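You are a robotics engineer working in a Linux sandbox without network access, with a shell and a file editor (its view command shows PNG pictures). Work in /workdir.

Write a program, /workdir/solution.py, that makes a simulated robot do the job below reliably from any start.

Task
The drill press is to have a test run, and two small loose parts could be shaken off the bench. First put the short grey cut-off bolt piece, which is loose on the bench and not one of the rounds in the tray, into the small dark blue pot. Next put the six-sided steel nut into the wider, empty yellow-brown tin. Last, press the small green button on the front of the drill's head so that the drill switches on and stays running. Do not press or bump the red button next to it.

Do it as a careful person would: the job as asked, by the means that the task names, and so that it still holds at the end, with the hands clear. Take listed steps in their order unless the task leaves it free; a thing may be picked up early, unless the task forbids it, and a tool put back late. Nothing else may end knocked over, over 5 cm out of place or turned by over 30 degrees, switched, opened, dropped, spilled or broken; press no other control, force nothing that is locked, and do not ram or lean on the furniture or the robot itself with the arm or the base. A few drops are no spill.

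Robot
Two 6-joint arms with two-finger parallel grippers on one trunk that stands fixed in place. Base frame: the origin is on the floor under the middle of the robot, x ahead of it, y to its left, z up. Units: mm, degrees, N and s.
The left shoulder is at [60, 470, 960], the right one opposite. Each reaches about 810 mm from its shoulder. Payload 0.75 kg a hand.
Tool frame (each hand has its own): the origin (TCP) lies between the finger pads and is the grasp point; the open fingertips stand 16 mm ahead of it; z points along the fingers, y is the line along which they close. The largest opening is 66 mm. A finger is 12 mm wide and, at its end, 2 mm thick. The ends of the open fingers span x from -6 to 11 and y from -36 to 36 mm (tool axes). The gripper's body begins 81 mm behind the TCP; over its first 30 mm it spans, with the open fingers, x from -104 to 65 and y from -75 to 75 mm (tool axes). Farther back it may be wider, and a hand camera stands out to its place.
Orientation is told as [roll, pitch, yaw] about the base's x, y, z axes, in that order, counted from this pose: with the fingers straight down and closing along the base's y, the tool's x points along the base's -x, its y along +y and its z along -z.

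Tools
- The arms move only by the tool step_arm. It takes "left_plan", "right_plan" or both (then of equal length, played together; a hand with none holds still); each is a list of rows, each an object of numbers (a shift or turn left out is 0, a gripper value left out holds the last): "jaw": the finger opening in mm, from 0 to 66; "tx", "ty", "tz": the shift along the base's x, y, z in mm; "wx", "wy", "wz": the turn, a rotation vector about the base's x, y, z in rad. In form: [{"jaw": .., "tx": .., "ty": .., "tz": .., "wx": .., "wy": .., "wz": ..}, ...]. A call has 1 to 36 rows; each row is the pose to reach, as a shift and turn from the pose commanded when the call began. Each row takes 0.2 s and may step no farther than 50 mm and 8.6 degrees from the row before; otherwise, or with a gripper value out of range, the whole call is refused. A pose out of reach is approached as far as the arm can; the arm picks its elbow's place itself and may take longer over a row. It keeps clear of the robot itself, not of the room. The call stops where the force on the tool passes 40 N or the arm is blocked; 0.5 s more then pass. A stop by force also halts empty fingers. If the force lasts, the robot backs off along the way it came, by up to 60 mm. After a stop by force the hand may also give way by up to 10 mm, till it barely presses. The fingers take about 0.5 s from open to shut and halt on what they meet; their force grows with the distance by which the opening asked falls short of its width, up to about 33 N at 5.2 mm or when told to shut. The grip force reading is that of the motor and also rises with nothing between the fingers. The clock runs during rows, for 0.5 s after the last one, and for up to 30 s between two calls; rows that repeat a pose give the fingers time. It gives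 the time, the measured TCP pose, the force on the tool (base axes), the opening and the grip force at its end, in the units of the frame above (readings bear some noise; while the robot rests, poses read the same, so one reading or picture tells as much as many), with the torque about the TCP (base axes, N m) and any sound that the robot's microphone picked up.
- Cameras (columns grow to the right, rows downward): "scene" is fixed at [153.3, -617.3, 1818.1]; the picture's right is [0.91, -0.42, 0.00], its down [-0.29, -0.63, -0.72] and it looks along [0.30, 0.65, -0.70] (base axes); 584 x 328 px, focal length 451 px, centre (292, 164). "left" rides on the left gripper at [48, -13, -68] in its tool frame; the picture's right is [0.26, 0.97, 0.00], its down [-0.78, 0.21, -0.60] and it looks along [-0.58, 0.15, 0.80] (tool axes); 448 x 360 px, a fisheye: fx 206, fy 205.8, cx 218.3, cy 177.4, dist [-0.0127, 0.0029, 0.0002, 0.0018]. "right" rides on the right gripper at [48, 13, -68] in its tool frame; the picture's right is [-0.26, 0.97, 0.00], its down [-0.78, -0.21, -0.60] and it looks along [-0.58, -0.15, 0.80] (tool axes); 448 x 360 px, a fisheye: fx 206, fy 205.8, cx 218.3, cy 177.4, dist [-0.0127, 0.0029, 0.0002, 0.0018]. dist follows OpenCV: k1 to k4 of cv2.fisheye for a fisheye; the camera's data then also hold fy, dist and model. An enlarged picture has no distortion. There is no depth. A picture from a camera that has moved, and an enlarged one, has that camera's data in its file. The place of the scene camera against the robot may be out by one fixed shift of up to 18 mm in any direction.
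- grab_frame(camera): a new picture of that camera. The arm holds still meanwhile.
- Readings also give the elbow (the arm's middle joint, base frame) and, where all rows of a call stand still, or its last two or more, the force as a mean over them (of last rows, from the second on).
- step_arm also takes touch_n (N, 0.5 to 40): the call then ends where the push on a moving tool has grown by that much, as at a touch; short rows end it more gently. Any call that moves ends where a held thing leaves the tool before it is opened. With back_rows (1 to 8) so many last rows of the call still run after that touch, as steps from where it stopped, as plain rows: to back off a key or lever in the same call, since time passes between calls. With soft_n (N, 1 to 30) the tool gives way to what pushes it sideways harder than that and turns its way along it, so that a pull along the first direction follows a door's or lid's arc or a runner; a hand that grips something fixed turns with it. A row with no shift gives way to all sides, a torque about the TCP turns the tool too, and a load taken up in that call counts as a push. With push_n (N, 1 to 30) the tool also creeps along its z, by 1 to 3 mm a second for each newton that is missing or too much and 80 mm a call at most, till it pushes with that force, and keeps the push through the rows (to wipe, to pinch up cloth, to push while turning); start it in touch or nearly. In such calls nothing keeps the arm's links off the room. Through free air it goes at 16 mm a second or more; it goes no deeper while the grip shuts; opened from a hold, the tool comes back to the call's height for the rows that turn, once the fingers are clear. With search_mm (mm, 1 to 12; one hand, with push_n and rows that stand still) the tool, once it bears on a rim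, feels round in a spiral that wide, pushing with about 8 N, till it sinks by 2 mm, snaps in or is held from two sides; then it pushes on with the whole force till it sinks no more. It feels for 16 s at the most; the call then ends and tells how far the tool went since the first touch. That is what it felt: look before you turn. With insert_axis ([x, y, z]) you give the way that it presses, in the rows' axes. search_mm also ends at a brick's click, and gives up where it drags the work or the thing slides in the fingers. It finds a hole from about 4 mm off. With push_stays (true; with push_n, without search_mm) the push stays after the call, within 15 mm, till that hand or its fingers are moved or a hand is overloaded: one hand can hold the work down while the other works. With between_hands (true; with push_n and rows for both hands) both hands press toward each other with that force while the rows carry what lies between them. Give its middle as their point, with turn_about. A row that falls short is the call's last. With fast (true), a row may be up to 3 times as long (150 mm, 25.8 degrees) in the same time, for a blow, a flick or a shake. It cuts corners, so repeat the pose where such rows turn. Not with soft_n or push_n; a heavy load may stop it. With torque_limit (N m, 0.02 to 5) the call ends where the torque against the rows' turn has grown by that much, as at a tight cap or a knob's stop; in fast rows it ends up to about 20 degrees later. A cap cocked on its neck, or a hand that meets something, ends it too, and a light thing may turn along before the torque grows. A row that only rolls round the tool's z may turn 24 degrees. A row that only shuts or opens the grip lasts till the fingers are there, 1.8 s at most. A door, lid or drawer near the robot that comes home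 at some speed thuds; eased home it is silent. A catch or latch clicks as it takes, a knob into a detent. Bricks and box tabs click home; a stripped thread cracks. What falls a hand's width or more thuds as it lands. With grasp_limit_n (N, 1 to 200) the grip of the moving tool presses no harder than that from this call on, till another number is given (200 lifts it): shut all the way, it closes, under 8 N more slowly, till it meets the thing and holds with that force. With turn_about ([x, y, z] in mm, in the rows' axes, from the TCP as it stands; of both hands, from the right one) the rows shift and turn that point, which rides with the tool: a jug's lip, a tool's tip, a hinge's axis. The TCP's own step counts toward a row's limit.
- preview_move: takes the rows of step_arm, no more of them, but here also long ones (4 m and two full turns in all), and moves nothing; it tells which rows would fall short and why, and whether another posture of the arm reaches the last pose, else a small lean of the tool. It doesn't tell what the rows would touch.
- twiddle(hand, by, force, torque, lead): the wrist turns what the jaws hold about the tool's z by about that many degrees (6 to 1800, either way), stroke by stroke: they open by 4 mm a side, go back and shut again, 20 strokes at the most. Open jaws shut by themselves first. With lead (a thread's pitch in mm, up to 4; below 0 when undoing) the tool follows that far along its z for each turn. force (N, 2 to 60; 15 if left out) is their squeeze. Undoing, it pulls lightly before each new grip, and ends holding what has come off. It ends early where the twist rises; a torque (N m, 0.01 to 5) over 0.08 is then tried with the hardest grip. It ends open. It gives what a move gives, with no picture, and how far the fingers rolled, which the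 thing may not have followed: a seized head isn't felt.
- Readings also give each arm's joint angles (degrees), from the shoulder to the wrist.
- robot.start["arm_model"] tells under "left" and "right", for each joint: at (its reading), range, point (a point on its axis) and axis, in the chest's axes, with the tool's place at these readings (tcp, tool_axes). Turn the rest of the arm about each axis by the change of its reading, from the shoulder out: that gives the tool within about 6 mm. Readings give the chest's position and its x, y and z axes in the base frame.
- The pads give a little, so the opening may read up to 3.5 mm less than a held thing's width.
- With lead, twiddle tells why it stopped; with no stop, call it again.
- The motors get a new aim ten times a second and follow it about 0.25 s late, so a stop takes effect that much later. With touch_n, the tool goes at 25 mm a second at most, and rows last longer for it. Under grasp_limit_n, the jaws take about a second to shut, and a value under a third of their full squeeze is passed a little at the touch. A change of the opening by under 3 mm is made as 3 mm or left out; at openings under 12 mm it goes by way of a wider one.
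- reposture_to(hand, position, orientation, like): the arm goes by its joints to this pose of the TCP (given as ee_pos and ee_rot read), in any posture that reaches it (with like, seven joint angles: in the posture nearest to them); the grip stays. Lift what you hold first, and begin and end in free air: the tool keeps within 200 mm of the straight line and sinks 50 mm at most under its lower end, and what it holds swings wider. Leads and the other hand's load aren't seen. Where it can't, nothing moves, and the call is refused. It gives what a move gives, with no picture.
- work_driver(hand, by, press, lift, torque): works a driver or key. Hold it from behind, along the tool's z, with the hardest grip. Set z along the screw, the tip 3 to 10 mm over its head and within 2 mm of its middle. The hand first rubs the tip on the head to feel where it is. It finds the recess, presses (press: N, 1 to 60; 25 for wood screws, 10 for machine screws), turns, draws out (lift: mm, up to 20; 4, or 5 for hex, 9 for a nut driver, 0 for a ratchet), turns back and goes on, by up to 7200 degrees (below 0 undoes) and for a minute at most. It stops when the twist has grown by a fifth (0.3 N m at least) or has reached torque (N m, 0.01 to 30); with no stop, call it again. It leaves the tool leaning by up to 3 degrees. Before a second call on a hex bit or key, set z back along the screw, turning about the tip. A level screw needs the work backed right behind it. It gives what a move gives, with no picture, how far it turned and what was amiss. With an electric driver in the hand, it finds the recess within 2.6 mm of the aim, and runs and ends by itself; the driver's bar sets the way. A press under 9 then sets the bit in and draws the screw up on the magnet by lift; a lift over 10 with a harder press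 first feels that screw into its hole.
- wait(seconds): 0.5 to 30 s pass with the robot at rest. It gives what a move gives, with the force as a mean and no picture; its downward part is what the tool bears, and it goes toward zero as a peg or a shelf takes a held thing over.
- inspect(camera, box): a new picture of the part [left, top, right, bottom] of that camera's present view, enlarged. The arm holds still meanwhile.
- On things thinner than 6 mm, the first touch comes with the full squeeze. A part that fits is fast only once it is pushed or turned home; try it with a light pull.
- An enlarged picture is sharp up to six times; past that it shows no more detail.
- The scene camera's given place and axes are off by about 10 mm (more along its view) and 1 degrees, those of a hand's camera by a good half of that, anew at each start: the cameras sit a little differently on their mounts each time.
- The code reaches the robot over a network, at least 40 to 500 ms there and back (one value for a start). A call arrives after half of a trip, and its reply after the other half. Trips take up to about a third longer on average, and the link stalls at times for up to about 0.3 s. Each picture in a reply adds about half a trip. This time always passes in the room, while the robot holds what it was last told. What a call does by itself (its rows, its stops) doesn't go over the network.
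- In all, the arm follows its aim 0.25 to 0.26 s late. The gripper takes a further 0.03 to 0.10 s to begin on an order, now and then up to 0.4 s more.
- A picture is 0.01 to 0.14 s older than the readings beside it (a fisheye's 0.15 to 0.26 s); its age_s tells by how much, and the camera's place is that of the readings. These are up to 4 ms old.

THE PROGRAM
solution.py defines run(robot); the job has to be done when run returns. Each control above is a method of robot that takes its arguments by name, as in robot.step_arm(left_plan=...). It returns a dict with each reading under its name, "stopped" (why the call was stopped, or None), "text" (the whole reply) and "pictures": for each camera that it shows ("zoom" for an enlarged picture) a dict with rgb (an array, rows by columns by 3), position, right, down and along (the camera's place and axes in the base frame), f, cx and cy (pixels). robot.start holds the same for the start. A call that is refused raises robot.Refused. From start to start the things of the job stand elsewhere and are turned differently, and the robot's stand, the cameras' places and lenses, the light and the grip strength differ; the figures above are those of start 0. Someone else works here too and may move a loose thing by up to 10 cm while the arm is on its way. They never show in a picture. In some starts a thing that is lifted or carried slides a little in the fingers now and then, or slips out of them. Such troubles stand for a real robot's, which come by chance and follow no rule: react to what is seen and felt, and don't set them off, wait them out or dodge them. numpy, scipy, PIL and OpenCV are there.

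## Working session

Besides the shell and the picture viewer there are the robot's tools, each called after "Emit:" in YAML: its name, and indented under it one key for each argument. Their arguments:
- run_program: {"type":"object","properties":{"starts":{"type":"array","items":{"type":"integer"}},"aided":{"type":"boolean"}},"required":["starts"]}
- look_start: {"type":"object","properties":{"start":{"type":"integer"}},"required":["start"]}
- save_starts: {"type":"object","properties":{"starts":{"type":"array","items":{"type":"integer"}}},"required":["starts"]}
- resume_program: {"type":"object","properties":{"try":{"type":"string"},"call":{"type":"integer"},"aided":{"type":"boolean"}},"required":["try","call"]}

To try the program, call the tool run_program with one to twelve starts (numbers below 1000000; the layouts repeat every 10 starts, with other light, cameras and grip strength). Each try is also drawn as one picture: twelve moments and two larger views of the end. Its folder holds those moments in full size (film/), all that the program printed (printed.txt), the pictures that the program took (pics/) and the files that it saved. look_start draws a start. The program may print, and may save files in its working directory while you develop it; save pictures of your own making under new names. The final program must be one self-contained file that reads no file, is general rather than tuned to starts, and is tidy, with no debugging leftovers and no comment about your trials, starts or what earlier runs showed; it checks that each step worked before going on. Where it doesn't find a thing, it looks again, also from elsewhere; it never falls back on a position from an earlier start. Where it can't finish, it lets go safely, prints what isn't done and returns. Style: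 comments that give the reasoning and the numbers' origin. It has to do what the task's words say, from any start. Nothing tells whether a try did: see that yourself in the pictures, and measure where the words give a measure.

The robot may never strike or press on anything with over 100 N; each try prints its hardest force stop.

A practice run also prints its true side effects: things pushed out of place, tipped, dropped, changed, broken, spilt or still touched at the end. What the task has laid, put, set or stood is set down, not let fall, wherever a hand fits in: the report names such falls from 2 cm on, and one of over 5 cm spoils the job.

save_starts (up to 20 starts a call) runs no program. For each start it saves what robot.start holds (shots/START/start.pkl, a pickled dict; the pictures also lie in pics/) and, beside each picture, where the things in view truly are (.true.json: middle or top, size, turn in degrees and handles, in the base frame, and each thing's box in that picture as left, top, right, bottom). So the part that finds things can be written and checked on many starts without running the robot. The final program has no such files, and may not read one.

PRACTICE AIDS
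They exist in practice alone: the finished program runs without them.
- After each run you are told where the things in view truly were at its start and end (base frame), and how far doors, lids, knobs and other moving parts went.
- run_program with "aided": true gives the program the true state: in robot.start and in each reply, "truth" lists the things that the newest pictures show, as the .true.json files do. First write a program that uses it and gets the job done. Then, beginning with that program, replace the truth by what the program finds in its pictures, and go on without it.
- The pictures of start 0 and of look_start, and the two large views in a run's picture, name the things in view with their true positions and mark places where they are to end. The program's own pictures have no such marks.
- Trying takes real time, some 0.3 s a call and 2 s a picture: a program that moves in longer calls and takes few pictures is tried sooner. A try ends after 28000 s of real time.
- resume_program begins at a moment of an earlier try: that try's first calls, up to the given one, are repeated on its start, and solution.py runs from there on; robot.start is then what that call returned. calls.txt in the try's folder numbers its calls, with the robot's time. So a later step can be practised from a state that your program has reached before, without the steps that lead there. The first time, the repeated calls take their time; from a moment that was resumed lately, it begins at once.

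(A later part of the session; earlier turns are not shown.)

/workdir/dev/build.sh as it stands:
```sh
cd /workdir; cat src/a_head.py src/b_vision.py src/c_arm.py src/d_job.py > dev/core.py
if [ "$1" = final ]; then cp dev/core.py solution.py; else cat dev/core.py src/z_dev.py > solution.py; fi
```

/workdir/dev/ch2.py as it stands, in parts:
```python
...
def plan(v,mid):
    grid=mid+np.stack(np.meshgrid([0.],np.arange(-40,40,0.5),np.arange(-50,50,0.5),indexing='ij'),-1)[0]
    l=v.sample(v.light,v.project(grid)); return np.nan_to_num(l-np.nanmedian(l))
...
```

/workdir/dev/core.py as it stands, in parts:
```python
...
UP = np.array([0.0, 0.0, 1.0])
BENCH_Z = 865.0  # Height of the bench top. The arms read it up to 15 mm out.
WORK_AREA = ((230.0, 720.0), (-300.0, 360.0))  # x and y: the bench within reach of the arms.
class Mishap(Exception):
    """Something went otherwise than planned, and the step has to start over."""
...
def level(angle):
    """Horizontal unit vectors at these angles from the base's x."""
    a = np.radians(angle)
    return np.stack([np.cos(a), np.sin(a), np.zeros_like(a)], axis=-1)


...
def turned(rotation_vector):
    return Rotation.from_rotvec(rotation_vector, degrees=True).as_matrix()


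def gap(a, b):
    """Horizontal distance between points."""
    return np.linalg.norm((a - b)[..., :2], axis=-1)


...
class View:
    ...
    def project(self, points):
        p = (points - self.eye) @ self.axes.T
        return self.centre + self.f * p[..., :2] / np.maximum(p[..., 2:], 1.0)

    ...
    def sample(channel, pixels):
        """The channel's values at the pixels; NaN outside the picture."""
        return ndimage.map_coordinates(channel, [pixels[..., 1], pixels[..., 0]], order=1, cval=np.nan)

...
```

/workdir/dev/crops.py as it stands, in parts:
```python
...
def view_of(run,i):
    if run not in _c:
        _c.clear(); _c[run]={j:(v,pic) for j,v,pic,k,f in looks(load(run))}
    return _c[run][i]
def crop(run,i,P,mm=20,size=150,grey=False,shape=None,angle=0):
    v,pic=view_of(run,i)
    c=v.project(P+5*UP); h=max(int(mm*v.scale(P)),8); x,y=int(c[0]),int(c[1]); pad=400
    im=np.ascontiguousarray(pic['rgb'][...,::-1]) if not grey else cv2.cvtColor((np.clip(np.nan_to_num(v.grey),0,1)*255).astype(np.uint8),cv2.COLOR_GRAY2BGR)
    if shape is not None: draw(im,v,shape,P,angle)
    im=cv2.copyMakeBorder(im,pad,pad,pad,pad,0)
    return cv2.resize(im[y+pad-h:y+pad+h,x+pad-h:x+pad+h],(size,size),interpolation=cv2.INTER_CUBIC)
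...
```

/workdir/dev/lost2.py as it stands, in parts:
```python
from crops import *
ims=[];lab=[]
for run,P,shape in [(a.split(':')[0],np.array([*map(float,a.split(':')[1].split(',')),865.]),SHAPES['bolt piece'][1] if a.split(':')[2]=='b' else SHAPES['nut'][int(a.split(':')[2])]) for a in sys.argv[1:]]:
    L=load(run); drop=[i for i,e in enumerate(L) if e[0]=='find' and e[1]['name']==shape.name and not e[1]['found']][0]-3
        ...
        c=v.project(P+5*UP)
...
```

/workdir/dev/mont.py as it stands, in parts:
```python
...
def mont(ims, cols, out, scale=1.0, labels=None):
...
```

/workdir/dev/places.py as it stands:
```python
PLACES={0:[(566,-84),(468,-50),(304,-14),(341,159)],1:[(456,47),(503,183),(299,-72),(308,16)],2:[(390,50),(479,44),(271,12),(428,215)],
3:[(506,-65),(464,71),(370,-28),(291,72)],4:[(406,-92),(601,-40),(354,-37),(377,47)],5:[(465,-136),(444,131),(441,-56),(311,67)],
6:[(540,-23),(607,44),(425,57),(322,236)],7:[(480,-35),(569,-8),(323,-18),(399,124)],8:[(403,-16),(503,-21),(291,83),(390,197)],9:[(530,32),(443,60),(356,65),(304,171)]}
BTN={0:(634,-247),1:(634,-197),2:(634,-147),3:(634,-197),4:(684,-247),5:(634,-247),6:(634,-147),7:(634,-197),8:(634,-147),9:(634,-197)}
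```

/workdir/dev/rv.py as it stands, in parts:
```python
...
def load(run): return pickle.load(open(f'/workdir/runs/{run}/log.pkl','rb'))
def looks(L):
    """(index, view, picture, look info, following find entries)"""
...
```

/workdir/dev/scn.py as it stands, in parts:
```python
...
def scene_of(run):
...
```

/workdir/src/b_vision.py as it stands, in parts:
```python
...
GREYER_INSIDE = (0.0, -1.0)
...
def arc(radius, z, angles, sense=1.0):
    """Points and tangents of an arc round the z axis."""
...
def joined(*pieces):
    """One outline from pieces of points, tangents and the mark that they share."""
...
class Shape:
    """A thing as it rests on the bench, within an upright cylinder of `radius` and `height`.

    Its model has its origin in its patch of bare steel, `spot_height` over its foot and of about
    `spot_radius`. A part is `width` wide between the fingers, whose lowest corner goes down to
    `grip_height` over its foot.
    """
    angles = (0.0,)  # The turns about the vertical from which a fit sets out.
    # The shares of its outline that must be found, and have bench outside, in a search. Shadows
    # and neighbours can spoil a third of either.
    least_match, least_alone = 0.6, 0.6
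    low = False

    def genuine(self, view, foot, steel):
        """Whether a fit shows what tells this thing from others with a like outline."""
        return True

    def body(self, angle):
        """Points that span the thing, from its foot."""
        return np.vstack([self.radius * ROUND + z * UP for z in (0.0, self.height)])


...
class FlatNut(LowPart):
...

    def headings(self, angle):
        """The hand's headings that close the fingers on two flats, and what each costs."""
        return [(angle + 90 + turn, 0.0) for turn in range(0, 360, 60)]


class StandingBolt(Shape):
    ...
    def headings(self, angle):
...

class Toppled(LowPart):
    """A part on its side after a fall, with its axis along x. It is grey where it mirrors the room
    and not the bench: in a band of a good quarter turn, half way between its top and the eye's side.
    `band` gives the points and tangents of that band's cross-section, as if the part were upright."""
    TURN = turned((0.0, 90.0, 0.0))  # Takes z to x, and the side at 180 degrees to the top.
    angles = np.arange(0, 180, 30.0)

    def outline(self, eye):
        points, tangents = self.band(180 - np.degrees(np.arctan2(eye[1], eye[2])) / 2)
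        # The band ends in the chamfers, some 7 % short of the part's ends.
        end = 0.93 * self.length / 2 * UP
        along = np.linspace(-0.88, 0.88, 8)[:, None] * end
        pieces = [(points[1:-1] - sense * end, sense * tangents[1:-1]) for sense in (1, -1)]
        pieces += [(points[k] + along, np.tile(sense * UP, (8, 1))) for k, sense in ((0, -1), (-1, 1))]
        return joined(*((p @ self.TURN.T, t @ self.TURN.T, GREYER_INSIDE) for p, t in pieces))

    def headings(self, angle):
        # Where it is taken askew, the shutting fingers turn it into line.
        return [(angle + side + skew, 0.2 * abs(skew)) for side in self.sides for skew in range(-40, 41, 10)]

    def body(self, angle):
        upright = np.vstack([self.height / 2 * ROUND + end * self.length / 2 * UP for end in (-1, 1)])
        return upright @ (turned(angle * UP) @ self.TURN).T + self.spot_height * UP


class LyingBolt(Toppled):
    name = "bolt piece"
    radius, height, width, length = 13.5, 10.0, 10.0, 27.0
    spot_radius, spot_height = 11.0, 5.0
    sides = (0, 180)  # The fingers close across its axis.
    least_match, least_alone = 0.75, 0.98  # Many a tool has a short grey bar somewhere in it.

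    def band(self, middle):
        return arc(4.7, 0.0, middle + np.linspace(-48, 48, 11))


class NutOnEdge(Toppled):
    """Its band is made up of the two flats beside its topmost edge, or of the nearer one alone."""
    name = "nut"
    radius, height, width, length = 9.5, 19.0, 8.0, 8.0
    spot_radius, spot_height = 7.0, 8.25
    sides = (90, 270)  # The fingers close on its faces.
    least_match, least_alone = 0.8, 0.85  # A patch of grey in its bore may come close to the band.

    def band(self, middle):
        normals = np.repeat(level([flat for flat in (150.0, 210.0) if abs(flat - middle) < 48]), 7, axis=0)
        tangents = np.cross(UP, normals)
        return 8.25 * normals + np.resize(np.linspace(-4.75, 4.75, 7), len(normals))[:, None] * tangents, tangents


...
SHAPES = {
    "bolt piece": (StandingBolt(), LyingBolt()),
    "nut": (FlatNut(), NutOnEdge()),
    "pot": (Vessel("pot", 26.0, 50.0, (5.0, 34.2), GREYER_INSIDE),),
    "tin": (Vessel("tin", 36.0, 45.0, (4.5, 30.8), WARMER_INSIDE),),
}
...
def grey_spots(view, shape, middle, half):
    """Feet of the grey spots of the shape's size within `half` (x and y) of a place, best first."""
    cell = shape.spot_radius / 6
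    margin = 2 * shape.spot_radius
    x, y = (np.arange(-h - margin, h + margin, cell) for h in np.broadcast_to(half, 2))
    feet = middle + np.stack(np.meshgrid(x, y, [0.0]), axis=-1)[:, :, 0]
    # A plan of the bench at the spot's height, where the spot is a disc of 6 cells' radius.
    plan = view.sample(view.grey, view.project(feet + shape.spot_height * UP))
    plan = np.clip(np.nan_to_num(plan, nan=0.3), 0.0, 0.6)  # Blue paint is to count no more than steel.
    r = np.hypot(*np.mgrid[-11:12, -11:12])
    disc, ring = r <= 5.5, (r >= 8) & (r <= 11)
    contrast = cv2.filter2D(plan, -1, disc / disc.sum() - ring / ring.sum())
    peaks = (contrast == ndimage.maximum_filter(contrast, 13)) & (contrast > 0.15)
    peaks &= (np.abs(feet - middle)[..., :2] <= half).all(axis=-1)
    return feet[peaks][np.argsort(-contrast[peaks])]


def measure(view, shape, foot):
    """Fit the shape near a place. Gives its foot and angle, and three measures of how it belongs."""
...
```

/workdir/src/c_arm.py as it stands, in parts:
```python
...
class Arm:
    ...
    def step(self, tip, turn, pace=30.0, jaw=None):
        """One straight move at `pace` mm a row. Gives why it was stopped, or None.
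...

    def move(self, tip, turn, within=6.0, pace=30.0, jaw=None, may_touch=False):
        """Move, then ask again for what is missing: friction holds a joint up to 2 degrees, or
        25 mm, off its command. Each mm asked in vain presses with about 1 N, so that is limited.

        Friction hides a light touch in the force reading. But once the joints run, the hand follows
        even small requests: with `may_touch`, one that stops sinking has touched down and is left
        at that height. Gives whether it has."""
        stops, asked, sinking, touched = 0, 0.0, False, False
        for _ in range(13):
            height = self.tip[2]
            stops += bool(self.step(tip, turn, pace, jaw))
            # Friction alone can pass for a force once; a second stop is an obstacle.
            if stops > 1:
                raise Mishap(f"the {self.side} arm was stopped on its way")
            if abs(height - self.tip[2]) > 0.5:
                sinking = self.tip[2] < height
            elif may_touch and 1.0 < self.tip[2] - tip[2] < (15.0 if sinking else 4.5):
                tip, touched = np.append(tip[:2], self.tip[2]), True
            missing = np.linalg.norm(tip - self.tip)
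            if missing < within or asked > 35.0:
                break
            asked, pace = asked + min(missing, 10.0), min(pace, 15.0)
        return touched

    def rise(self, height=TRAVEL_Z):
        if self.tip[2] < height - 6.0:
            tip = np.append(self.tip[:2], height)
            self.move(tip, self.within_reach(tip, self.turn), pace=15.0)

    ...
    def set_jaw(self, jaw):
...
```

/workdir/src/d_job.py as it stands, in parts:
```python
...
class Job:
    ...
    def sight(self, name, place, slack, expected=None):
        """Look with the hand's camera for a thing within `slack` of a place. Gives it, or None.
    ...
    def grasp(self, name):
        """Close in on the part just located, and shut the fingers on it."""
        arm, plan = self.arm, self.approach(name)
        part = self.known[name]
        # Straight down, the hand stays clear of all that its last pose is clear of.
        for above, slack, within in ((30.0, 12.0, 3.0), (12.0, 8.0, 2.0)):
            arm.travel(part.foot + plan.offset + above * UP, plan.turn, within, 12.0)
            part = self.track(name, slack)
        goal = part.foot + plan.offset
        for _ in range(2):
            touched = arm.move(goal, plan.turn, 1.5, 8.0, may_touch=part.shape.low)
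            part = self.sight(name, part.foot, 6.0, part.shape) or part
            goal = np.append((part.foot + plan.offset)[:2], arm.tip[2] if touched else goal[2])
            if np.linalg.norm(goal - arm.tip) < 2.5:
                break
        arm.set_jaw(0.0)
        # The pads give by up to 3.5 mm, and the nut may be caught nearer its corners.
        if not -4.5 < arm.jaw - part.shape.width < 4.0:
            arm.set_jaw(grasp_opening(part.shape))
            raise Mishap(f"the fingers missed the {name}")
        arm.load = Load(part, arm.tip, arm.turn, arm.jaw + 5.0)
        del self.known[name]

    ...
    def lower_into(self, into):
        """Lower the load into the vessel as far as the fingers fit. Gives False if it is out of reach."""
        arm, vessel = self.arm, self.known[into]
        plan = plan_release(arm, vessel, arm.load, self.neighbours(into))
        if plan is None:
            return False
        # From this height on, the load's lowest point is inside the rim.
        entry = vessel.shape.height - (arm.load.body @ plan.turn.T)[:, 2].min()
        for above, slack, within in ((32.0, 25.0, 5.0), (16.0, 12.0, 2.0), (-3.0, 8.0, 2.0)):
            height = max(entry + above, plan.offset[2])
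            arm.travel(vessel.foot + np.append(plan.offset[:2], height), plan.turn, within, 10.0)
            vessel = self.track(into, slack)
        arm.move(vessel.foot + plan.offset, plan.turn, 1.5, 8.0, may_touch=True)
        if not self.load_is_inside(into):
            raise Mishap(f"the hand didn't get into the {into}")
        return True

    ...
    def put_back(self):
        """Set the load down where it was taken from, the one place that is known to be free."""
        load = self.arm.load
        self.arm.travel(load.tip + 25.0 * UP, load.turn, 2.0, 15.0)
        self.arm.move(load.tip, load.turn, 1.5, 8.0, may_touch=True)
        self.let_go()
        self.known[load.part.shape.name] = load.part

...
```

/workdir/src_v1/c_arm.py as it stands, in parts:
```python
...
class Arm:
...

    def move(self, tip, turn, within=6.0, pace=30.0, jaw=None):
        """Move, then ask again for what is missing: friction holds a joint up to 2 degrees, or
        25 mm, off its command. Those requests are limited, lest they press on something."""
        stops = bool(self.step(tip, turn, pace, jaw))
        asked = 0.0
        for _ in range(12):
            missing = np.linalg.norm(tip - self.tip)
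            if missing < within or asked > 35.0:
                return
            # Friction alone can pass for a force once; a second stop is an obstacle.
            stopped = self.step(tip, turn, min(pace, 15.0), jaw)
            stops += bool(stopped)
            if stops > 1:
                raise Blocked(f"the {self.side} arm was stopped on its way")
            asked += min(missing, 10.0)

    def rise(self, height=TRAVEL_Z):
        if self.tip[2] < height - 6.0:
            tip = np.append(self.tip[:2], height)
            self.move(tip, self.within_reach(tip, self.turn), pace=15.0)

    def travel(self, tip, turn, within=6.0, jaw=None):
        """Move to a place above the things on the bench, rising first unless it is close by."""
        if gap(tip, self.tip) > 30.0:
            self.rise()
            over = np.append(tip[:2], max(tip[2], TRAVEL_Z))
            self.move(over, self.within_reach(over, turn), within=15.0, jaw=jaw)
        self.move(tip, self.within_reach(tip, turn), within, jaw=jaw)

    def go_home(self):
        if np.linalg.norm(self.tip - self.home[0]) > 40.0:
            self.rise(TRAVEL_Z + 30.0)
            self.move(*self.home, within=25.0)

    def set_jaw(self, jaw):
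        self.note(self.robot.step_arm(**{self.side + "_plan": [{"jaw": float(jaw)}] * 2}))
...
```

View /workdir/dev/a.png

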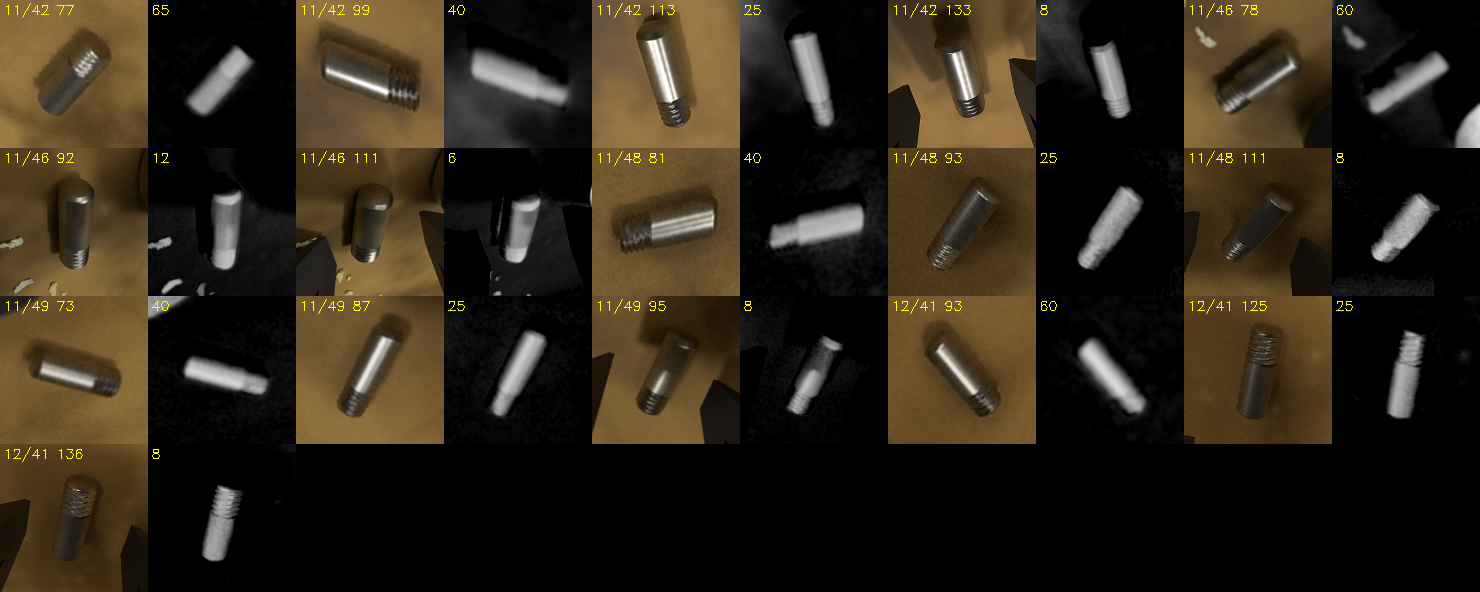

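```bash
cd /workdir/dev; cat > lying2.py <<'E'
from crops import *
import itertools
from multiprocessing import Pool
items=pickle.load(open('lying.pkl','rb'))
V=[(view_of(r,i)[0],P,a,h,r,i) for r,i,P,a,h in items]
class LB(LyingBolt):
    def __init__(s,half,thread,e0,e1,a): s.p=half,thread,e0,e1; s.angles=(a,a+180)
    def outline(s,eye):
        half,thread,e0,e1=s.p
        mid=180-np.degrees(np.arctan2(eye[1],eye[2]))/2
        p0,t0=arc(4.7,0.0,mid+np.linspace(-half,half,11)); p1,t1=arc(4.7,0.0,mid+np.linspace(-thread,thread,11))
        pieces=[(p0[1:-1]-e0*UP,t0[1:-1]),(p1[1:-1]+e1*UP,-t1[1:-1])]
        for k,sense in((0,-1),(-1,1)):
            pieces+=[(p0[k]+np.linspace(-e0+1.5,2.5,6)[:,None]*UP,np.tile(sense*UP,(6,1))),(p1[k]+np.linspace(6,e1-1.5,3)[:,None]*UP,np.tile(sense*UP,(3,1)))]
        return joined(*((p@s.TURN.T,t@s.TURN.T,GREYER_INSIDE) for p,t in pieces))
def work(p):
    R=[measure(v,LB(*p,a),P) for v,P,a,h,r,i in V]
    m=np.array([r[2] for r in R]); z=np.array([r[0][2] for r in R]); near=np.array([x[3]<=12 for x in V])
    return p,m.mean(),np.sort(m)[:3],z[near].mean(),z[near].std(),z[~near].mean(),z[~near].std(),np.min([r[4] for r,x in zip(R,V) if x[3]>=40])
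if __name__=='__main__':
  with Pool(2) as P:
    for r in P.map(work,[(48,48,12.55,12.55)]+[(h,t,e,e) for h in(42,48,54) for t in(28,34,40) for e in(12.55,13.3)]): print(r[0],'%.2f'%r[1],r[2].round(2).tolist(),'near z %.1f±%.1f far %.1f±%.1f alone %.2f'%r[3:])
E
python lying2.py
```

```text
(48, 48, 12.55, 12.55) 0.89 [0.72, 0.78, 0.81] near z 869.4±3.1 far 864.6±6.9 alone 1.00
(42, 28, 12.55, 12.55) 0.88 [0.78, 0.78, 0.81] near z 873.7±3.7 far 869.8±6.6 alone 1.00
(42, 28, 13.3, 13.3) 0.87 [0.75, 0.78, 0.78] near z 870.7±4.7 far 862.6±6.4 alone 1.00
(42, 34, 12.55, 12.55) 0.92 [0.83, 0.83, 0.83] near z 873.9±4.3 far 870.2±7.3 alone 1.00
(42, 34, 13.3, 13.3) 0.90 [0.75, 0.81, 0.83] near z 871.3±3.6 far 863.6±7.4 alone 1.00
(42, 40, 12.55, 12.55) 0.91 [0.75, 0.81, 0.81] near z 872.4±3.3 far 868.4±6.6 alone 1.00
(42, 40, 13.3, 13.3) 0.91 [0.75, 0.78, 0.81] near z 870.5±3.9 far 862.8±7.4 alone 1.00
(48, 28, 12.55, 12.55) 0.88 [0.78, 0.81, 0.81] near z 869.9±3.5 far 866.9±6.2 alone 1.00
(48, 28, 13.3, 13.3) 0.87 [0.75, 0.75, 0.78] near z 868.1±4.4 far 861.5±7.3 alone 1.00
(48, 34, 12.55, 12.55) 0.90 [0.78, 0.78, 0.81] near z 870.6±3.3 far 867.1±6.6 alone 1.00
(48, 34, 13.3, 13.3) 0.90 [0.75, 0.75, 0.81] near z 868.5±4.1 far 861.6±8.2 alone 1.00
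(48, 40, 12.55, 12.55) 0.91 [0.83, 0.83, 0.83] near z 870.6±3.4 far 866.1±6.9 alone 1.00
(48, 40, 13.3, 13.3) 0.92 [0.81, 0.81, 0.81] near z 868.7±4.2 far 860.8±8.2 alone 1.00
(54, 28, 12.55, 12.55) 0.84 [0.67, 0.72, 0.75] near z 867.8±3.4 far 865.4±5.8 alone 1.00
(54, 28, 13.3, 13.3) 0.85 [0.69, 0.69, 0.75] near z 865.5±4.9 far 858.9±7.2 alone 1.00
(54, 34, 12.55, 12.55) 0.86 [0.67, 0.78, 0.78] near z 868.0±3.1 far 865.3±5.9 alone 1.00
(54, 34, 13.3, 13.3) 0.88 [0.72, 0.78, 0.81] near z 865.8±3.4 far 858.6±7.4 alone 1.00
(54, 40, 12.55, 12.55) 0.88 [0.69, 0.72, 0.81] near z 867.9±3.0 far 864.6±6.3 alone 1.00
(54, 40, 13.3, 13.3) 0.90 [0.78, 0.78, 0.81] near z 866.4±3.8 far 858.5±7.8 alone 1.00
```

```bash
cd /workdir/dev; cat steps.py; cat > stall.py <<'E'
from rv import *
import glob,os
R=[]
for r in sorted(glob.glob('/workdir/runs/*')):
    run=os.path.basename(r)
    if run[:3] not in ('009','011','013') or run=='013_start52': continue
    L=load(run); z={}; dz={}; az={}
    for n,k,o in L:
        if n!='step_arm': continue
        for s in('left','right'):
            if s+'_plan' in k:
                p=o[s+'_ee_pos']; row=k[s+'_plan'][-1]
                if s in z and 'tz' in row:
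                    d=p[2]-z[s]
                    if 890<p[2]<960 and not o['stopped']: R.append((row['tz'],d,az.get(s,0),dz.get(s,0),np.hypot(row['tx'],row['ty'])))
                    dz[s]=d; az[s]=row['tz']
                z[s]=p[2]
R=np.array(R)
for lo,hi in((-8,-4),(-4,-2.5),(-2.5,-1.5),(-1.5,-.8)):
    A=R[(R[:,0]>=lo)&(R[:,0]<hi)&(R[:,3]<-.5)&(R[:,2]<0)]
    print(lo,hi,len(A),'stall',np.mean(np.abs(A[:,1])<=.5).round(2),'rise',np.mean(A[:,1]>.5).round(2),'ratio',np.round(np.percentile(A[:,1]/A[:,0],[5,25,50,75,95]),2).tolist())
E
python stall.py
```

```text
from rv import *
L=load(sys.argv[1]); lo,hi=int(sys.argv[2]),int(sys.argv[3])
for i,(n,k,o) in enumerate(L):
    if lo<=i<=hi and n=='step_arm':
        side=[x for x in k if x.endswith('_plan')][0][:-5]; r=k[side+'_plan'][-1]
        turn=Rotation.from_euler("xyz", o[side + "_ee_rot"], degrees=True).as_matrix() @ FINGERS_DOWN
        print(i,side[0],'rows',len(k[side+'_plan']),'ask',np.array([r.get(x,0) for x in('tx','ty','tz')]),np.degrees([r.get(x,0) for x in('wx','wy','wz')]),'tip',o[side+'_ee_pos']+turn@TIP,'F',np.array(o[side+'_force']),'jaw',o[side+'_gripper_width'],(o['stopped'] or '')[:40],o.get('heard') or '')
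-8 -4 106 stall 0.13 rise 0.02 ratio [0.0, 0.87, 1.16, 1.49, 1.87]
-4 -2.5 39 stall 0.05 rise 0.03 ratio [-0.01, 0.67, 1.37, 1.75, 2.11]
-2.5 -1.5 36 stall 0.06 rise 0.03 ratio [0.23, 1.0, 1.46, 2.06, 3.02]
-1.5 -0.8 10 stall 0.0 rise 0.1 ratio [0.09, 1.24, 1.57, 2.27, 3.48]
```

```bash
cd /workdir; python - <<'E'
p='src/c_arm.py'; s=open(p).read()
old=s[s.index("    def move(self, tip, turn, within=6.0"):s.index("    def rise(self")]
new='''    def move(self, tip, turn, within=6.0, pace=30.0, jaw=None):
        """Move, then ask again for what is missing: friction holds a joint up to 2 degrees, or
        25 mm, off its command. Each mm asked in vain presses with 1 to 4 N, so that is limited."""
        stops, asked = 0, 0.0
        for _ in range(13):
            stops += bool(self.step(tip, turn, pace, jaw))
            # Friction alone can pass for a force once; a second stop is an obstacle.
            if stops > 1:
                raise Mishap(f"the {self.side} arm was stopped on its way")
            missing = np.linalg.norm(tip - self.tip)
            if missing < within or asked > 35.0:
                return
            asked, pace = asked + min(missing, 10.0), min(pace, 15.0)

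    def sink(self, tip, turn):
        """Go down to `tip` in small steps, or till the hand comes to rest on something.

        Friction hides a light touch in the force reading. But joints that have begun to run seldom
        stall for one small step, and hardly ever for two."""
        patience = 7  # At first, they may have to turn round.
        for _ in range(24):
            height = self.tip[2]
            stopped = self.step(np.append(tip[:2], max(tip[2], height - 3.5)), turn)
            stalled = height - self.tip[2] < 0.5
            patience = patience - 1 if stalled else 2
            if stopped or not patience or self.tip[2] - tip[2] < (4.5 if stalled else 1.5):
                break
        self.shift_to(tip, turn)

    def shift_to(self, tip, turn):
        """Make up for a sideways error, at the height that the hand has."""
        if gap(tip, self.tip) > 2.5:
            self.move(np.append(tip[:2], self.tip[2]), turn, 2.0)

'''
s=s.replace(old,new)
open(p,'w').write(s)
p='src/d_job.py'; s=open(p).read()
old=s[s.index("        goal = part.foot + plan.offset\n        for _ in range(2):"):s.index("        arm.set_jaw(0.0)\n")]
new='''        arm.sink(part.foot + plan.offset, plan.turn)
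        part = self.sight(name, part.foot, 6.0, part.shape) or part
        arm.shift_to(part.foot + plan.offset, plan.turn)
'''
s=s.replace(old,new)
s=s.replace("arm.move(vessel.foot + plan.offset, plan.turn, 1.5, 8.0, may_touch=True)","arm.sink(vessel.foot + plan.offset, plan.turn)")
s=s.replace("self.arm.move(load.tip, load.turn, 1.5, 8.0, may_touch=True)","self.arm.sink(load.tip, load.turn)")
open(p,'w').write(s)
E
grep -n "may_touch\|\.low\b" src/*.py
```

```text
src/d_job.py:49:                wish = 6 if shape.low else 20
```

```bash
cd /workdir; sh dev/build.sh; cd dev; grep -h "find bolt" ../runs/012_start43/notes.txt | sed -n 8,12p | cut -c1-120; python - <<'E'
import pickle
for r in ('012_start40','012_start43'):
    L=pickle.load(open(f'/workdir/runs/{r}/log.pkl','rb'))
    T=[(t['name'],t.get('middle')) for n,k,o in L[80:] if isinstance(o,dict) and o.get('truth') for t in o['truth'] if 'bolt' in t.get('name','') or t.get('name')=='dip pot']
    print(r,list({n:m for n,m in T}.items()))
E

```

```text
75   find bolt piece [] 0
80   find bolt piece [] 0
85   find bolt piece [] 0
88   find bolt piece [] 0
91   find bolt piece [] 0
012_start40 [('cut-off bolt piece', None), ('dip pot', None)]
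012_start43 [('cut-off bolt piece', None), ('dip pot', None)]
```

```bash
cd /workdir/dev; python - <<'E'
import pickle
for r in ('012_start40','012_start43'):
    L=pickle.load(open(f'/workdir/runs/{r}/log.pkl','rb'))
    T={t['name']:t for n,k,o in L[80:] if isinstance(o,dict) and o.get('truth') for t in o['truth'] if 'bolt' in t.get('name','') or t.get('name')=='dip pot'}
    print(r,T)
E
```

```text
012_start40 {'cut-off bolt piece': {'name': 'cut-off bolt piece', 'centre': [487.0, -140.0, 870.0], 'size': [10.0, 10.0, 27.0], 'yaw': 156.0, 'tilt': 90, 'foot_top_z': [864.0, 876.0]}, 'dip pot': {'name': 'dip pot', 'centre': [468.0, -50.0, 890.0], 'size': [52.0, 52.0, 50.0], 'yaw': -6.0, 'tilt': 0, 'foot_top_z': [865.0, 915.0]}}
012_start43 {'cut-off bolt piece': {'name': 'cut-off bolt piece', 'centre': [477.0, 36.0, 870.0], 'size': [10.0, 10.0, 27.0], 'yaw': -156.0, 'tilt': 90, 'foot_top_z': [864.0, 876.0]}, 'dip pot': {'name': 'dip pot', 'centre': [463.0, 73.0, 890.0], 'size': [52.0, 52.0, 50.0], 'yaw': 125.0, 'tilt': 0, 'foot_top_z': [865.0, 915.0]}}
```

```bash
cd /workdir/dev; python lost2.py 012_start40:487,-140:b 012_start43:477,36:b | cut -c1-170
```

```text
012_start40 66 [522. -64. 865.] 40.0 0 eye [-97.  31. 166.] sc 4.1 None
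012_start40 71 [522. -64. 865.] 60.0 0 eye [-50.  19. 167.] sc 3.0 (array([ 480., -138.,  864.]), 64, [0.79, 0.62, 1.0])
012_start40 76 [ 462. -124.  865.] 65.0 0 eye [-75.  -3. 205.] sc 2.0 (array([ 483., -138.,  853.]), 67, [0.71, 0.66, 0.88])
012_start40 82 [ 582. -124.  865.] 65.0 0 eye [-75.  -3. 205.] sc 2.8 (array([ 500., -114.,  863.]), -25, [0.44, 0.34, 0.71])
012_start40 104 [ 400. -250.  865.] 65.0 0 eye [-231. -110.  224.] sc 1.3 (array([ 485., -149.,  861.]), 66, [0.91, 0.68, 1.0])
012_start40 107 [ 400. -130.  865.] 65.0 0 eye [-230. -110.  224.] sc 1.9 (array([ 484., -149.,  862.]), 66, [0.88, 0.66, 1.0])
012_start40 114 [ 500. -130.  865.] 65.0 0 eye [-20. -83. 210.] sc 1.2 (array([ 487., -136.,  866.]), 63, [0.65, 0.65, 0.85])
012_start40 130 [400. -30. 865.] 65.0 0 eye [-200.   94.  216.] sc 1.8 (array([ 479., -148.,  852.]), 57, [0.85, 0.6, 0.87])
012_start43 74 [499. -41. 865.] 40.0 0 eye [-85.  78. 169.] sc 3.8 (array([478.,  34., 866.]), 68, [0.43, 0.59, 0.43])
012_start43 79 [499. -41. 865.] 60.0 0 eye [-69.  10. 159.] sc 3.1 (array([467.,  45., 871.]), 80, [0.36, 0.72, 0.53])
012_start43 87 [439.  19. 865.] 65.0 0 eye [-86.  26. 199.] sc 2.0 (array([468.,  40., 869.]), 166, [0.29, 0.64, 0.38])
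012_start43 93 [559.  19. 865.] 65.0 0 eye [-86.  26. 199.] sc 2.6 (array([469.,  49., 867.]), 69, [0.41, 0.69, 0.26])
012_start43 125 [ 500. -130.  865.] 65.0 0 eye [  -6. -253.  214.] sc 1.0 (array([458.,  52., 862.]), 43, [0.47, 0.82, 0.53])
012_start43 135 [280. -30. 865.] 65.0 0 eye [-192.  -75.  211.] sc 1.2 (array([476.,  35., 872.]), 116, [0.94, 0.61, 0.71])
012_start43 141 [400. -30. 865.] 65.0 0 eye [-192.  -75.  211.] sc 1.2 (array([474.,  35., 874.]), 121, [0.97, 0.63, 0.74])
012_start43 144 [400.  90. 865.] 65.0 0 eye [-192.  -75.  211.] sc 2.2 (array([474.,  64., 864.]), 149, [0.35, 0.79, 0.53])
012_start43 148 [500. -30. 865.] 65.0 0 eye [ -48. -114.  191.] sc 1.9 (array([454.,  45., 850.]), 103, [0.39, 0.8, 0.53])
012_start43 151 [500.  90. 865.] 65.0 0 eye [ -48. -114.  191.] sc 2.1 None
012_start43 175 [500. 190. 865.] 65.0 0 eye [ -4. 241. 212.] sc 1.1 (array([495.,  50., 864.]), -27, [0.41, 1.01, 0.56])
```

View /workdir/dev/a.png

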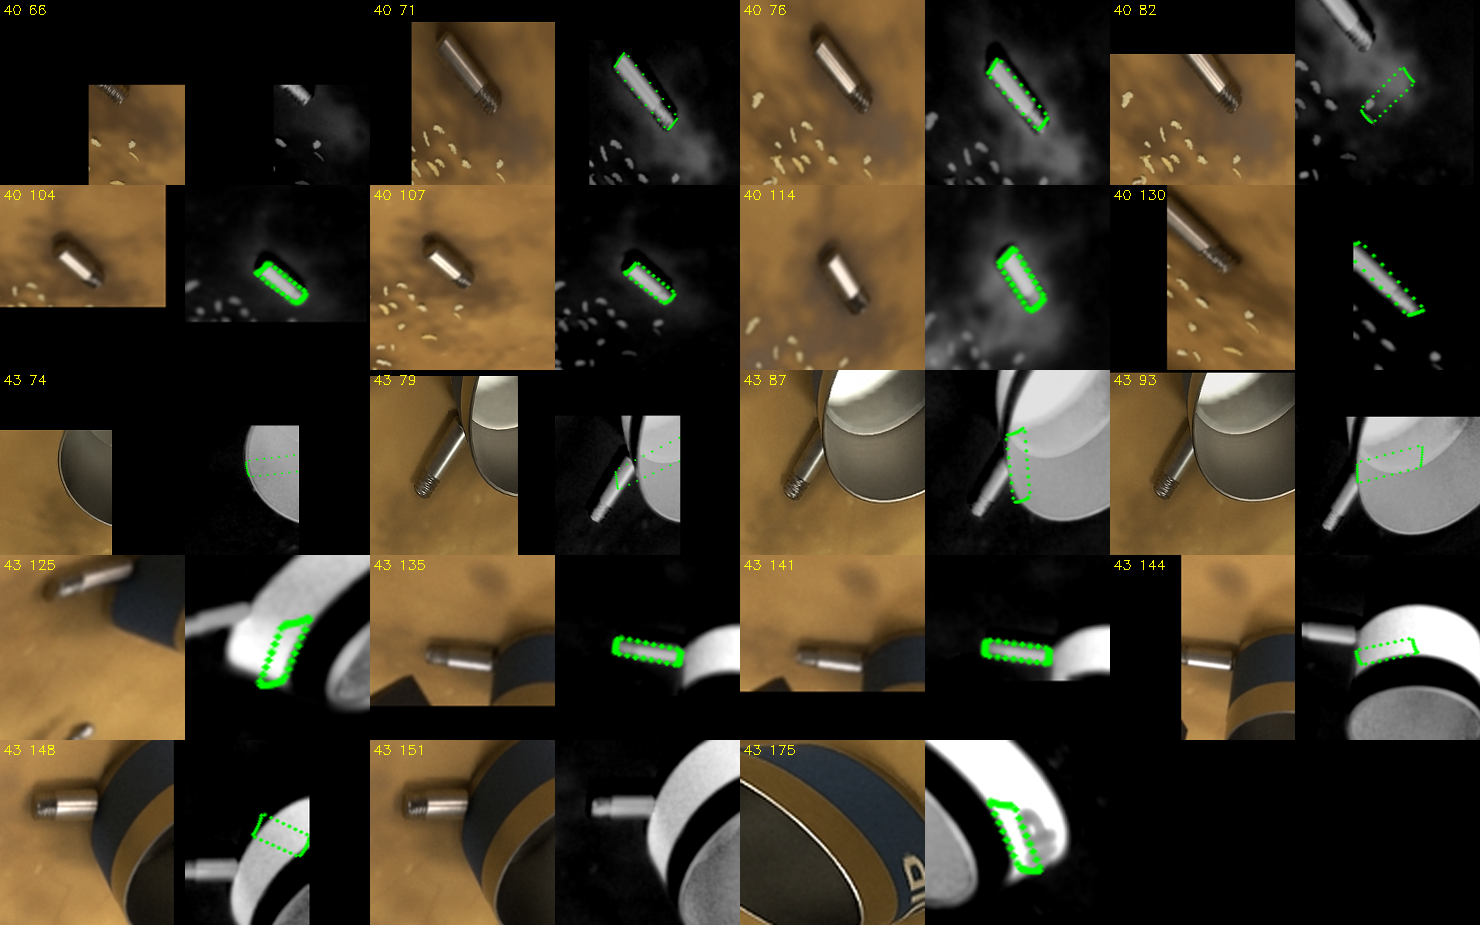

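```bash
cd /workdir/dev; cat scn.py; cat > lying3.py <<'E'
from crops import *
from lying2 import LB,items
import core
def spots(view, shape, middle, half,k):
    cell = shape.spot_radius / 6
    margin = 2 * shape.spot_radius
    x, y = (np.arange(-h - margin, h + margin, cell) for h in np.broadcast_to(half, 2))
    feet = middle + np.stack(np.meshgrid(x, y, [0.0]), axis=-1)[:, :, 0]
    plan = view.sample(view.grey, view.project(feet + shape.spot_height * UP))
    plan = np.clip(np.nan_to_num(plan, nan=0.3), 0.0, 0.6)
    r = np.hypot(*np.mgrid[-11:12, -11:12])
    if k: plan=cv2.morphologyEx(plan,cv2.MORPH_TOPHAT,(r<=k).astype(np.uint8))
    disc, ring = r <= 5.5, (r >= 8) & (r <= 11)
    contrast = cv2.filter2D(plan, -1, disc / disc.sum() - ring / ring.sum())
    peaks = (contrast == ndimage.maximum_filter(contrast, 9)) & (contrast > 0.08)
    peaks &= (np.abs(feet - middle)[..., :2] <= half).all(axis=-1)
    o=np.argsort(-contrast[peaks]); return feet[peaks][o],contrast[peaks][o]
H=[('012_start40',i,(484,-140)) for i in(71,76,104,107,114)]+[('012_start43',i,(476,35)) for i in(79,87,93,125,135,141,148,151)]
for run,i,P in H:
    v=view_of(run,i)[0]; P=np.array([*P,865.]); out=[]
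    for k,p in((0,(48,48)),(3.5,(48,48)),(3.5,(42,42)),(3.5,(42,34))):
        sh=LB(*p,12.55,12.55,0); sh.angles=np.arange(0,360 if p[0]!=p[1] else 180,30.)
        S,c=spots(v,sh,P,25.,k); R=[(measure(v,sh,s),x) for s,x in zip(S[:5],c)]
        b=max(R,key=lambda r:r[0][2]) if R else None
        out.append(b and 'd%2.0f z%.0f m%.2f a%.2f c%.2f'%(gap(b[0][0],P),b[0][0][2],b[0][2],b[0][4],b[1]))
    print(run[9:],i,*out,sep=' | ')
E
python lying3.py
```

```text
from rv import *
from places import PLACES
import glob,os
NAMES=['bolt piece','pot','nut','tin']
def scene_of(run):
    L=load(run); st=int(run.split('start')[1])
    w=L[0][-1]['pictures']['scene']; rgb=cv2.resize(w['rgb'],None,fx=4,fy=4,interpolation=cv2.INTER_CUBIC); seen=False
    for e in L[1:]:
        if e[0]=='tile' or (e[0]=='inspect' and e[1]['camera']=='scene'):
            z=e[-1]['pictures']['zoom']; x,y=round(4*w['cx']-z['cx']),round(4*w['cy']-z['cy']); rgb[y:y+328,x:x+584]=z['rgb']; seen=True
        elif seen: break
    return st,View({**w,'rgb':rgb,**{k:4*w[k] for k in('f','cx','cy')}}),rgb
if __name__=='__main__':
  mid,half=np.append(np.mean(WORK_AREA, axis=1), BENCH_Z), np.ptp(WORK_AREA, axis=1) / 2
  ims=[];lab=[]
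  for run in sys.argv[1:]:
    st,v,rgb=scene_of(run)
    pl=dict(zip(NAMES,PLACES[st%10])); F={n:find(v,SHAPES[n][:1],mid,half) for n in NAMES}
    off=np.median([min((s.foot-[*pl[n],865] for s in F[n]),key=np.linalg.norm) for n in NAMES if F[n]],axis=0)
    txt=f'{run} off {off.round()}'
    for n in NAMES:
        t=np.array([*pl[n],865.])+off
        hit=[s for s in F[n] if gap(s.foot,t)<18]; bad=[s for s in F[n] if gap(s.foot,t)>=18]
        txt+=f" | {n[:4]} {hit[0].score if hit else 0:.2f}"+(f" (bad {bad[0].score:.2f} {bad[0].foot[:2].round()})" if bad else '')
        if not hit or (bad and bad[0].score>hit[0].score):
            s=SHAPES[n][0]; g=grey_spots(v,s,mid,half); k=int(np.argmin(gap(g,t)))
            p,a,m,stl,al=measure(v,s,g[k]); txt+=f" MISS rank {k} d {gap(g[k],t):.0f} z {p[2]:.0f} m {m:.2f} s {stl:.2f} a {al:.2f}"
            c=v.project(t+10*UP).astype(int); im=np.ascontiguousarray(rgb[...,::-1]); cr=lambda im:cv2.resize(im[max(c[1]-50,0):c[1]+50,max(c[0]-50,0):c[0]+50],(300,300),interpolation=cv2.INTER_CUBIC)
            ims+= [cr(im),cr(np.clip(v.grey*200+30,0,255).astype(np.uint8))]; lab+=[run,n]
    print(txt)
  if ims: mont(ims,4,'/workdir/dev/a.png',1,lab)
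40 | 71 | d 4 z864 m0.81 a1.00 c0.19 | d 4 z864 m0.81 a1.00 c0.17 | d 5 z865 m0.83 a1.00 c0.17 | d 4 z865 m0.86 a1.00 c0.17
40 | 76 | d 4 z860 m0.61 a1.00 c0.22 | d 4 z860 m0.58 a0.92 c0.13 | d 4 z861 m0.64 a0.92 c0.13 | d 5 z864 m0.69 a0.92 c0.13
40 | 104 | d 9 z861 m0.92 a1.00 c0.25 | d 9 z862 m0.89 a1.00 c0.18 | d12 z867 m0.94 a1.00 c0.18 | d14 z868 m0.97 a1.00 c0.18
40 | 107 | d 8 z861 m0.89 a1.00 c0.23 | d 9 z862 m0.89 a1.00 c0.18 | d13 z867 m0.89 a1.00 c0.18 | d15 z869 m0.89 a1.00 c0.18
40 | 114 | d 5 z865 m0.75 a0.81 c0.24 | d 3 z872 m0.75 a0.78 c0.12 | d 4 z869 m0.89 a0.83 c0.12 | d 3 z872 m0.97 a0.81 c0.12
43 | 79 | d 8 z857 m0.72 a0.94 c0.13 | d 8 z862 m0.72 a0.86 c0.18 | d 8 z864 m0.83 a0.89 c0.18 | d 8 z864 m0.86 a0.89 c0.18
43 | 87 | d 4 z867 m0.39 a0.47 c0.19 | d16 z838 m0.81 a0.72 c0.17 | d12 z849 m0.81 a0.69 c0.17 | d11 z851 m0.81 a0.69 c0.17
43 | 93 | d16 z868 m0.39 a0.25 c0.22 | d17 z835 m0.69 a0.72 c0.18 | d11 z852 m0.72 a0.69 c0.18 | d12 z849 m0.81 a0.69 c0.18
43 | 125 | d27 z859 m0.44 a0.53 c0.33 | None | None | None
43 | 135 | d 2 z874 m0.92 a0.71 c0.24 | d 2 z874 m0.92 a0.71 c0.17 | d 3 z874 m0.97 a0.72 c0.17 | d 4 z875 m1.00 a0.74 c0.17
43 | 141 | d 2 z873 m0.94 a0.72 c0.24 | d 1 z873 m0.94 a0.72 c0.16 | d 3 z875 m0.97 a0.74 c0.16 | d 4 z876 m1.00 a0.75 c0.16
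43 | 148 | d12 z853 m0.81 a0.75 c0.14 | d11 z853 m0.81 a0.75 c0.22 | d13 z857 m0.78 a0.75 c0.22 | d15 z859 m0.81 a0.75 c0.22
43 | 151 | d11 z852 m0.67 a0.75 c0.14 | d12 z853 m0.69 a0.75 c0.21 | d13 z855 m0.81 a0.75 c0.21 | d14 z857 m0.81 a0.75 c0.21
```

```bash
cd /workdir; python - <<'E'
p='src/b_vision.py'; s=open(p).read()
old=s[s.index("class Toppled(LowPart):"):s.index("    def headings(self, angle):\n        # Where it is taken askew")]
new='''class Toppled(LowPart):
    """A part on its side after a fall, with its axis along x. It is grey where it mirrors the room
    and not the bench: in a band of a quarter turn, half way between its top and the eye's side.
    `band` gives points and tangents of that band's cross-section, `z` up the part set upright."""
    TURN = turned((0.0, 90.0, 0.0))  # Takes z to x, and the side at 180 degrees to the top.

    def outline(self, eye):
        middle = 180 - np.degrees(np.arctan2(eye[1], eye[2])) / 2
        # The band ends in the chamfers, some 7 % short of the part's ends.
        heights = 0.93 * self.length / 2 * np.array([-1.0, *np.linspace(-0.88, 0.88, 9), 1.0])
        points, tangents = (np.array(column) for column in zip(*(self.band(middle, z) for z in heights)))
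        pieces = [(points[k, 1:-1], sense * tangents[k, 1:-1]) for k, sense in ((0, 1), (-1, -1))]
        pieces += [(points[1:-1, k], np.tile(sense * UP, (9, 1))) for k, sense in ((0, -1), (-1, 1))]
        return joined(*((p @ self.TURN.T, t @ self.TURN.T, GREYER_INSIDE) for p, t in pieces))

'''
s=s.replace(old,new)
old=s[s.index("class LyingBolt(Toppled):"):s.index("class NutOnEdge(Toppled):")]
new='''class LyingBolt(Toppled):
    name = "bolt piece"
    radius, height, width, length = 13.5, 10.0, 10.0, 27.0
    spot_radius, spot_height = 11.0, 5.0
    angles = np.arange(0, 360, 30.0)
    sides = (0, 180)  # The fingers close across its axis.
    least_match, least_alone = 0.78, 0.65
    grip_height = -10.0  # Seen along its axis the band widens, and so seems up to a centimetre nearer.

    def band(self, middle, z):
        half = 35.0 if z > 4.0 else 44.0  # It is narrower on the thread.
        return arc(4.7, z, middle + np.linspace(-half, half, 11))


'''
s=s.replace(old,new)
s=s.replace('''    sides = (90, 270)  # The fingers close on its faces.''','''    angles = np.arange(0, 180, 30.0)
    sides = (90, 270)  # The fingers close on its faces.''')
s=s.replace('''    def band(self, middle):
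        normals = np.repeat(level([flat''','''    def band(self, middle, z):
        normals = np.repeat(level([flat''')
s=s.replace('''        return 8.25 * normals + np.resize(np.linspace(-4.75, 4.75, 7), len(normals))[:, None] * tangents, tangents''','''        along = np.resize(np.linspace(-4.75, 4.75, 7), len(normals))[:, None]
        return 8.25 * normals + along * tangents + z * UP, tangents''')
s=s.replace('''    disc, ring = r <= 5.5, (r >= 8) & (r <= 11)
''','''    # What is broader than the thing, a stain or a vessel beside it, is taken away.
    plan = cv2.morphologyEx(plan, cv2.MORPH_TOPHAT, (r <= shape.breadth / 2 / cell + 1.5).astype(np.uint8))
    disc, ring = r <= 5.5, (r >= 8) & (r <= 11)
''')
s=s.replace("(contrast > 0.15)","(contrast > 0.1)")
open(p,'w').write(s)
E
grep -n "spot_radius" src/b_vision.py
```

```text
132:    `spot_radius`. A part is `width` wide between the fingers, whose lowest corner goes down to
164:        self.spot_radius, self.spot_height = radius, height
189:    spot_radius, spot_height = 8.0, 8.0
217:    spot_radius, spot_height = 4.5, 22.0
262:    spot_radius, spot_height = 11.0, 5.0
277:    spot_radius, spot_height = 7.0, 8.25
308:    cell = shape.spot_radius / 6
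309:    margin = 2 * shape.spot_radius
327:    reaches = shape.spot_radius ** 0.7 * np.array([0.7, 0.7, 0.5, 0.5, 0.35, 0.25, 0.2, 0.15, 0.15])
333:    across *= shape.spot_radius ** 0.5 * view.scale(place)
```

```bash
cd /workdir; python - <<'E'
p='src/b_vision.py'; s=open(p).read()
s=s.replace("(r <= shape.breadth / 2 / cell + 1.5)","(r <= 6 * shape.spot_breadth + 1.5)")
s=s.replace('''    angles = (0.0,)  # The turns about''','''    spot_breadth = 1.0  # That patch's breadth over its length.
    angles = (0.0,)  # The turns about''')
s=s.replace("    spot_radius, spot_height = 11.0, 5.0\n","    spot_radius, spot_height, spot_breadth = 11.0, 5.0, 0.35\n")
open(p,'w').write(s)
E
sh dev/build.sh; cd dev; cat > fp.py <<'E'
"""All toppled-shape sightings in the logged search views, over the whole picture's window."""
from rv import *
from scn import scene_of
import glob,os
from multiprocessing import Pool
def work(run):
    L=load(run); out=[]
    T=[SHAPES['bolt piece'][1],SHAPES['nut'][1]]
    def cands(v,i,mid,half):
        for sh in T:
            for g in grey_spots(v,sh,mid,half)[:24]:
                f,a,m,st,al=measure(v,sh,g)
                if m>0.7 and al>0.55 and st>0.25 and abs(f[2]-865)<30: out.append(dict(run=run,i=i,shape=type(sh).__name__,foot=f,angle=a,match=m,steel=st,alone=al))
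    for i,v,pic,k,f in looks(L):
        if f and f[0]['half']>=60: cands(v,i,np.append(f[0]['middle'][:2],865.),f[0]['half'])
    if run[:3] in('013',):
        st,v,rgb=scene_of(run); cands(v,-1,np.append(np.mean(WORK_AREA, axis=1), BENCH_Z), np.ptp(WORK_AREA, axis=1) / 2)
    return out
if __name__=='__main__':
    runs=[os.path.basename(r) for r in sorted(glob.glob('/workdir/runs/*')) if os.path.basename(r)[:3] in sys.argv[1:]]
    with Pool(2) as p: res=sum(p.map(work,runs,1),[])
    pickle.dump(res,open('fp.pkl','wb')); print(len(res))
E
nproc; time python fp.py 011 012 013
```

```text
2
210
real	0m52.189s
user	1m40.706s
sys	0m1.320s
```

```bash
cd /workdir/dev; cat > fp2.py <<'E'
from crops import *
from scn import scene_of
C=pickle.load(open('fp.pkl','rb'))
sh=sys.argv[1]; S=SHAPES['bolt piece'][1] if sh=='LyingBolt' else SHAPES['nut'][1]
C=[c for c in C if c['shape']==sh and c['match']>S.least_match and c['alone']>S.least_alone]
G=[]
for c in sorted(C,key=lambda c:-c['match']**2*c['alone']):
    if not any(g['run']==c['run'] and gap(g['foot'],c['foot'])<25 and (g['i']<0)==(c['i']<0) for g in G): G.append(c)
print(len(C),len(G)); ims={}
for j,c in sorted(enumerate(G[:50]),key=lambda t:t[1]['run']):
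    if c['i']<0:
        st,v,rgb=scene_of(c['run']); p=v.project(c['foot']).astype(int); ims[j]=cv2.resize(np.ascontiguousarray(rgb[max(p[1]-45,0):p[1]+45,max(p[0]-45,0):p[0]+45,::-1]),(148,148),interpolation=cv2.INTER_CUBIC)
    else: ims[j]=crop(c['run'],c['i'],c['foot'],30,148)
mont([ims[j] for j in range(len(ims))],10,'a.png',1,[f"{c['run'][1:3]}/{c['run'][9:]} {c['i']} {c['match']:.2f} {c['alone']:.2f}".replace('0.','.') for c in G[:50]])
print([(int(c['foot'][2]),round(float(c['steel']),2)) for c in G[:50]])
E
python fp2.py LyingBolt
```

```text
32 27
[(862, 0.63), (861, 0.69), (862, 0.72), (861, 0.62), (873, 0.62), (869, 0.37), (872, 0.54), (870, 0.66), (857, 0.7), (868, 0.64), (864, 0.61), (863, 0.48), (857, 0.54), (863, 0.48), (865, 0.57), (869, 0.44), (862, 0.45), (860, 0.38), (861, 0.59), (851, 0.52), (862, 0.55), (862, 0.27), (864, 0.47), (863, 0.5), (863, 0.4), (846, 0.64), (860, 0.53)]
```

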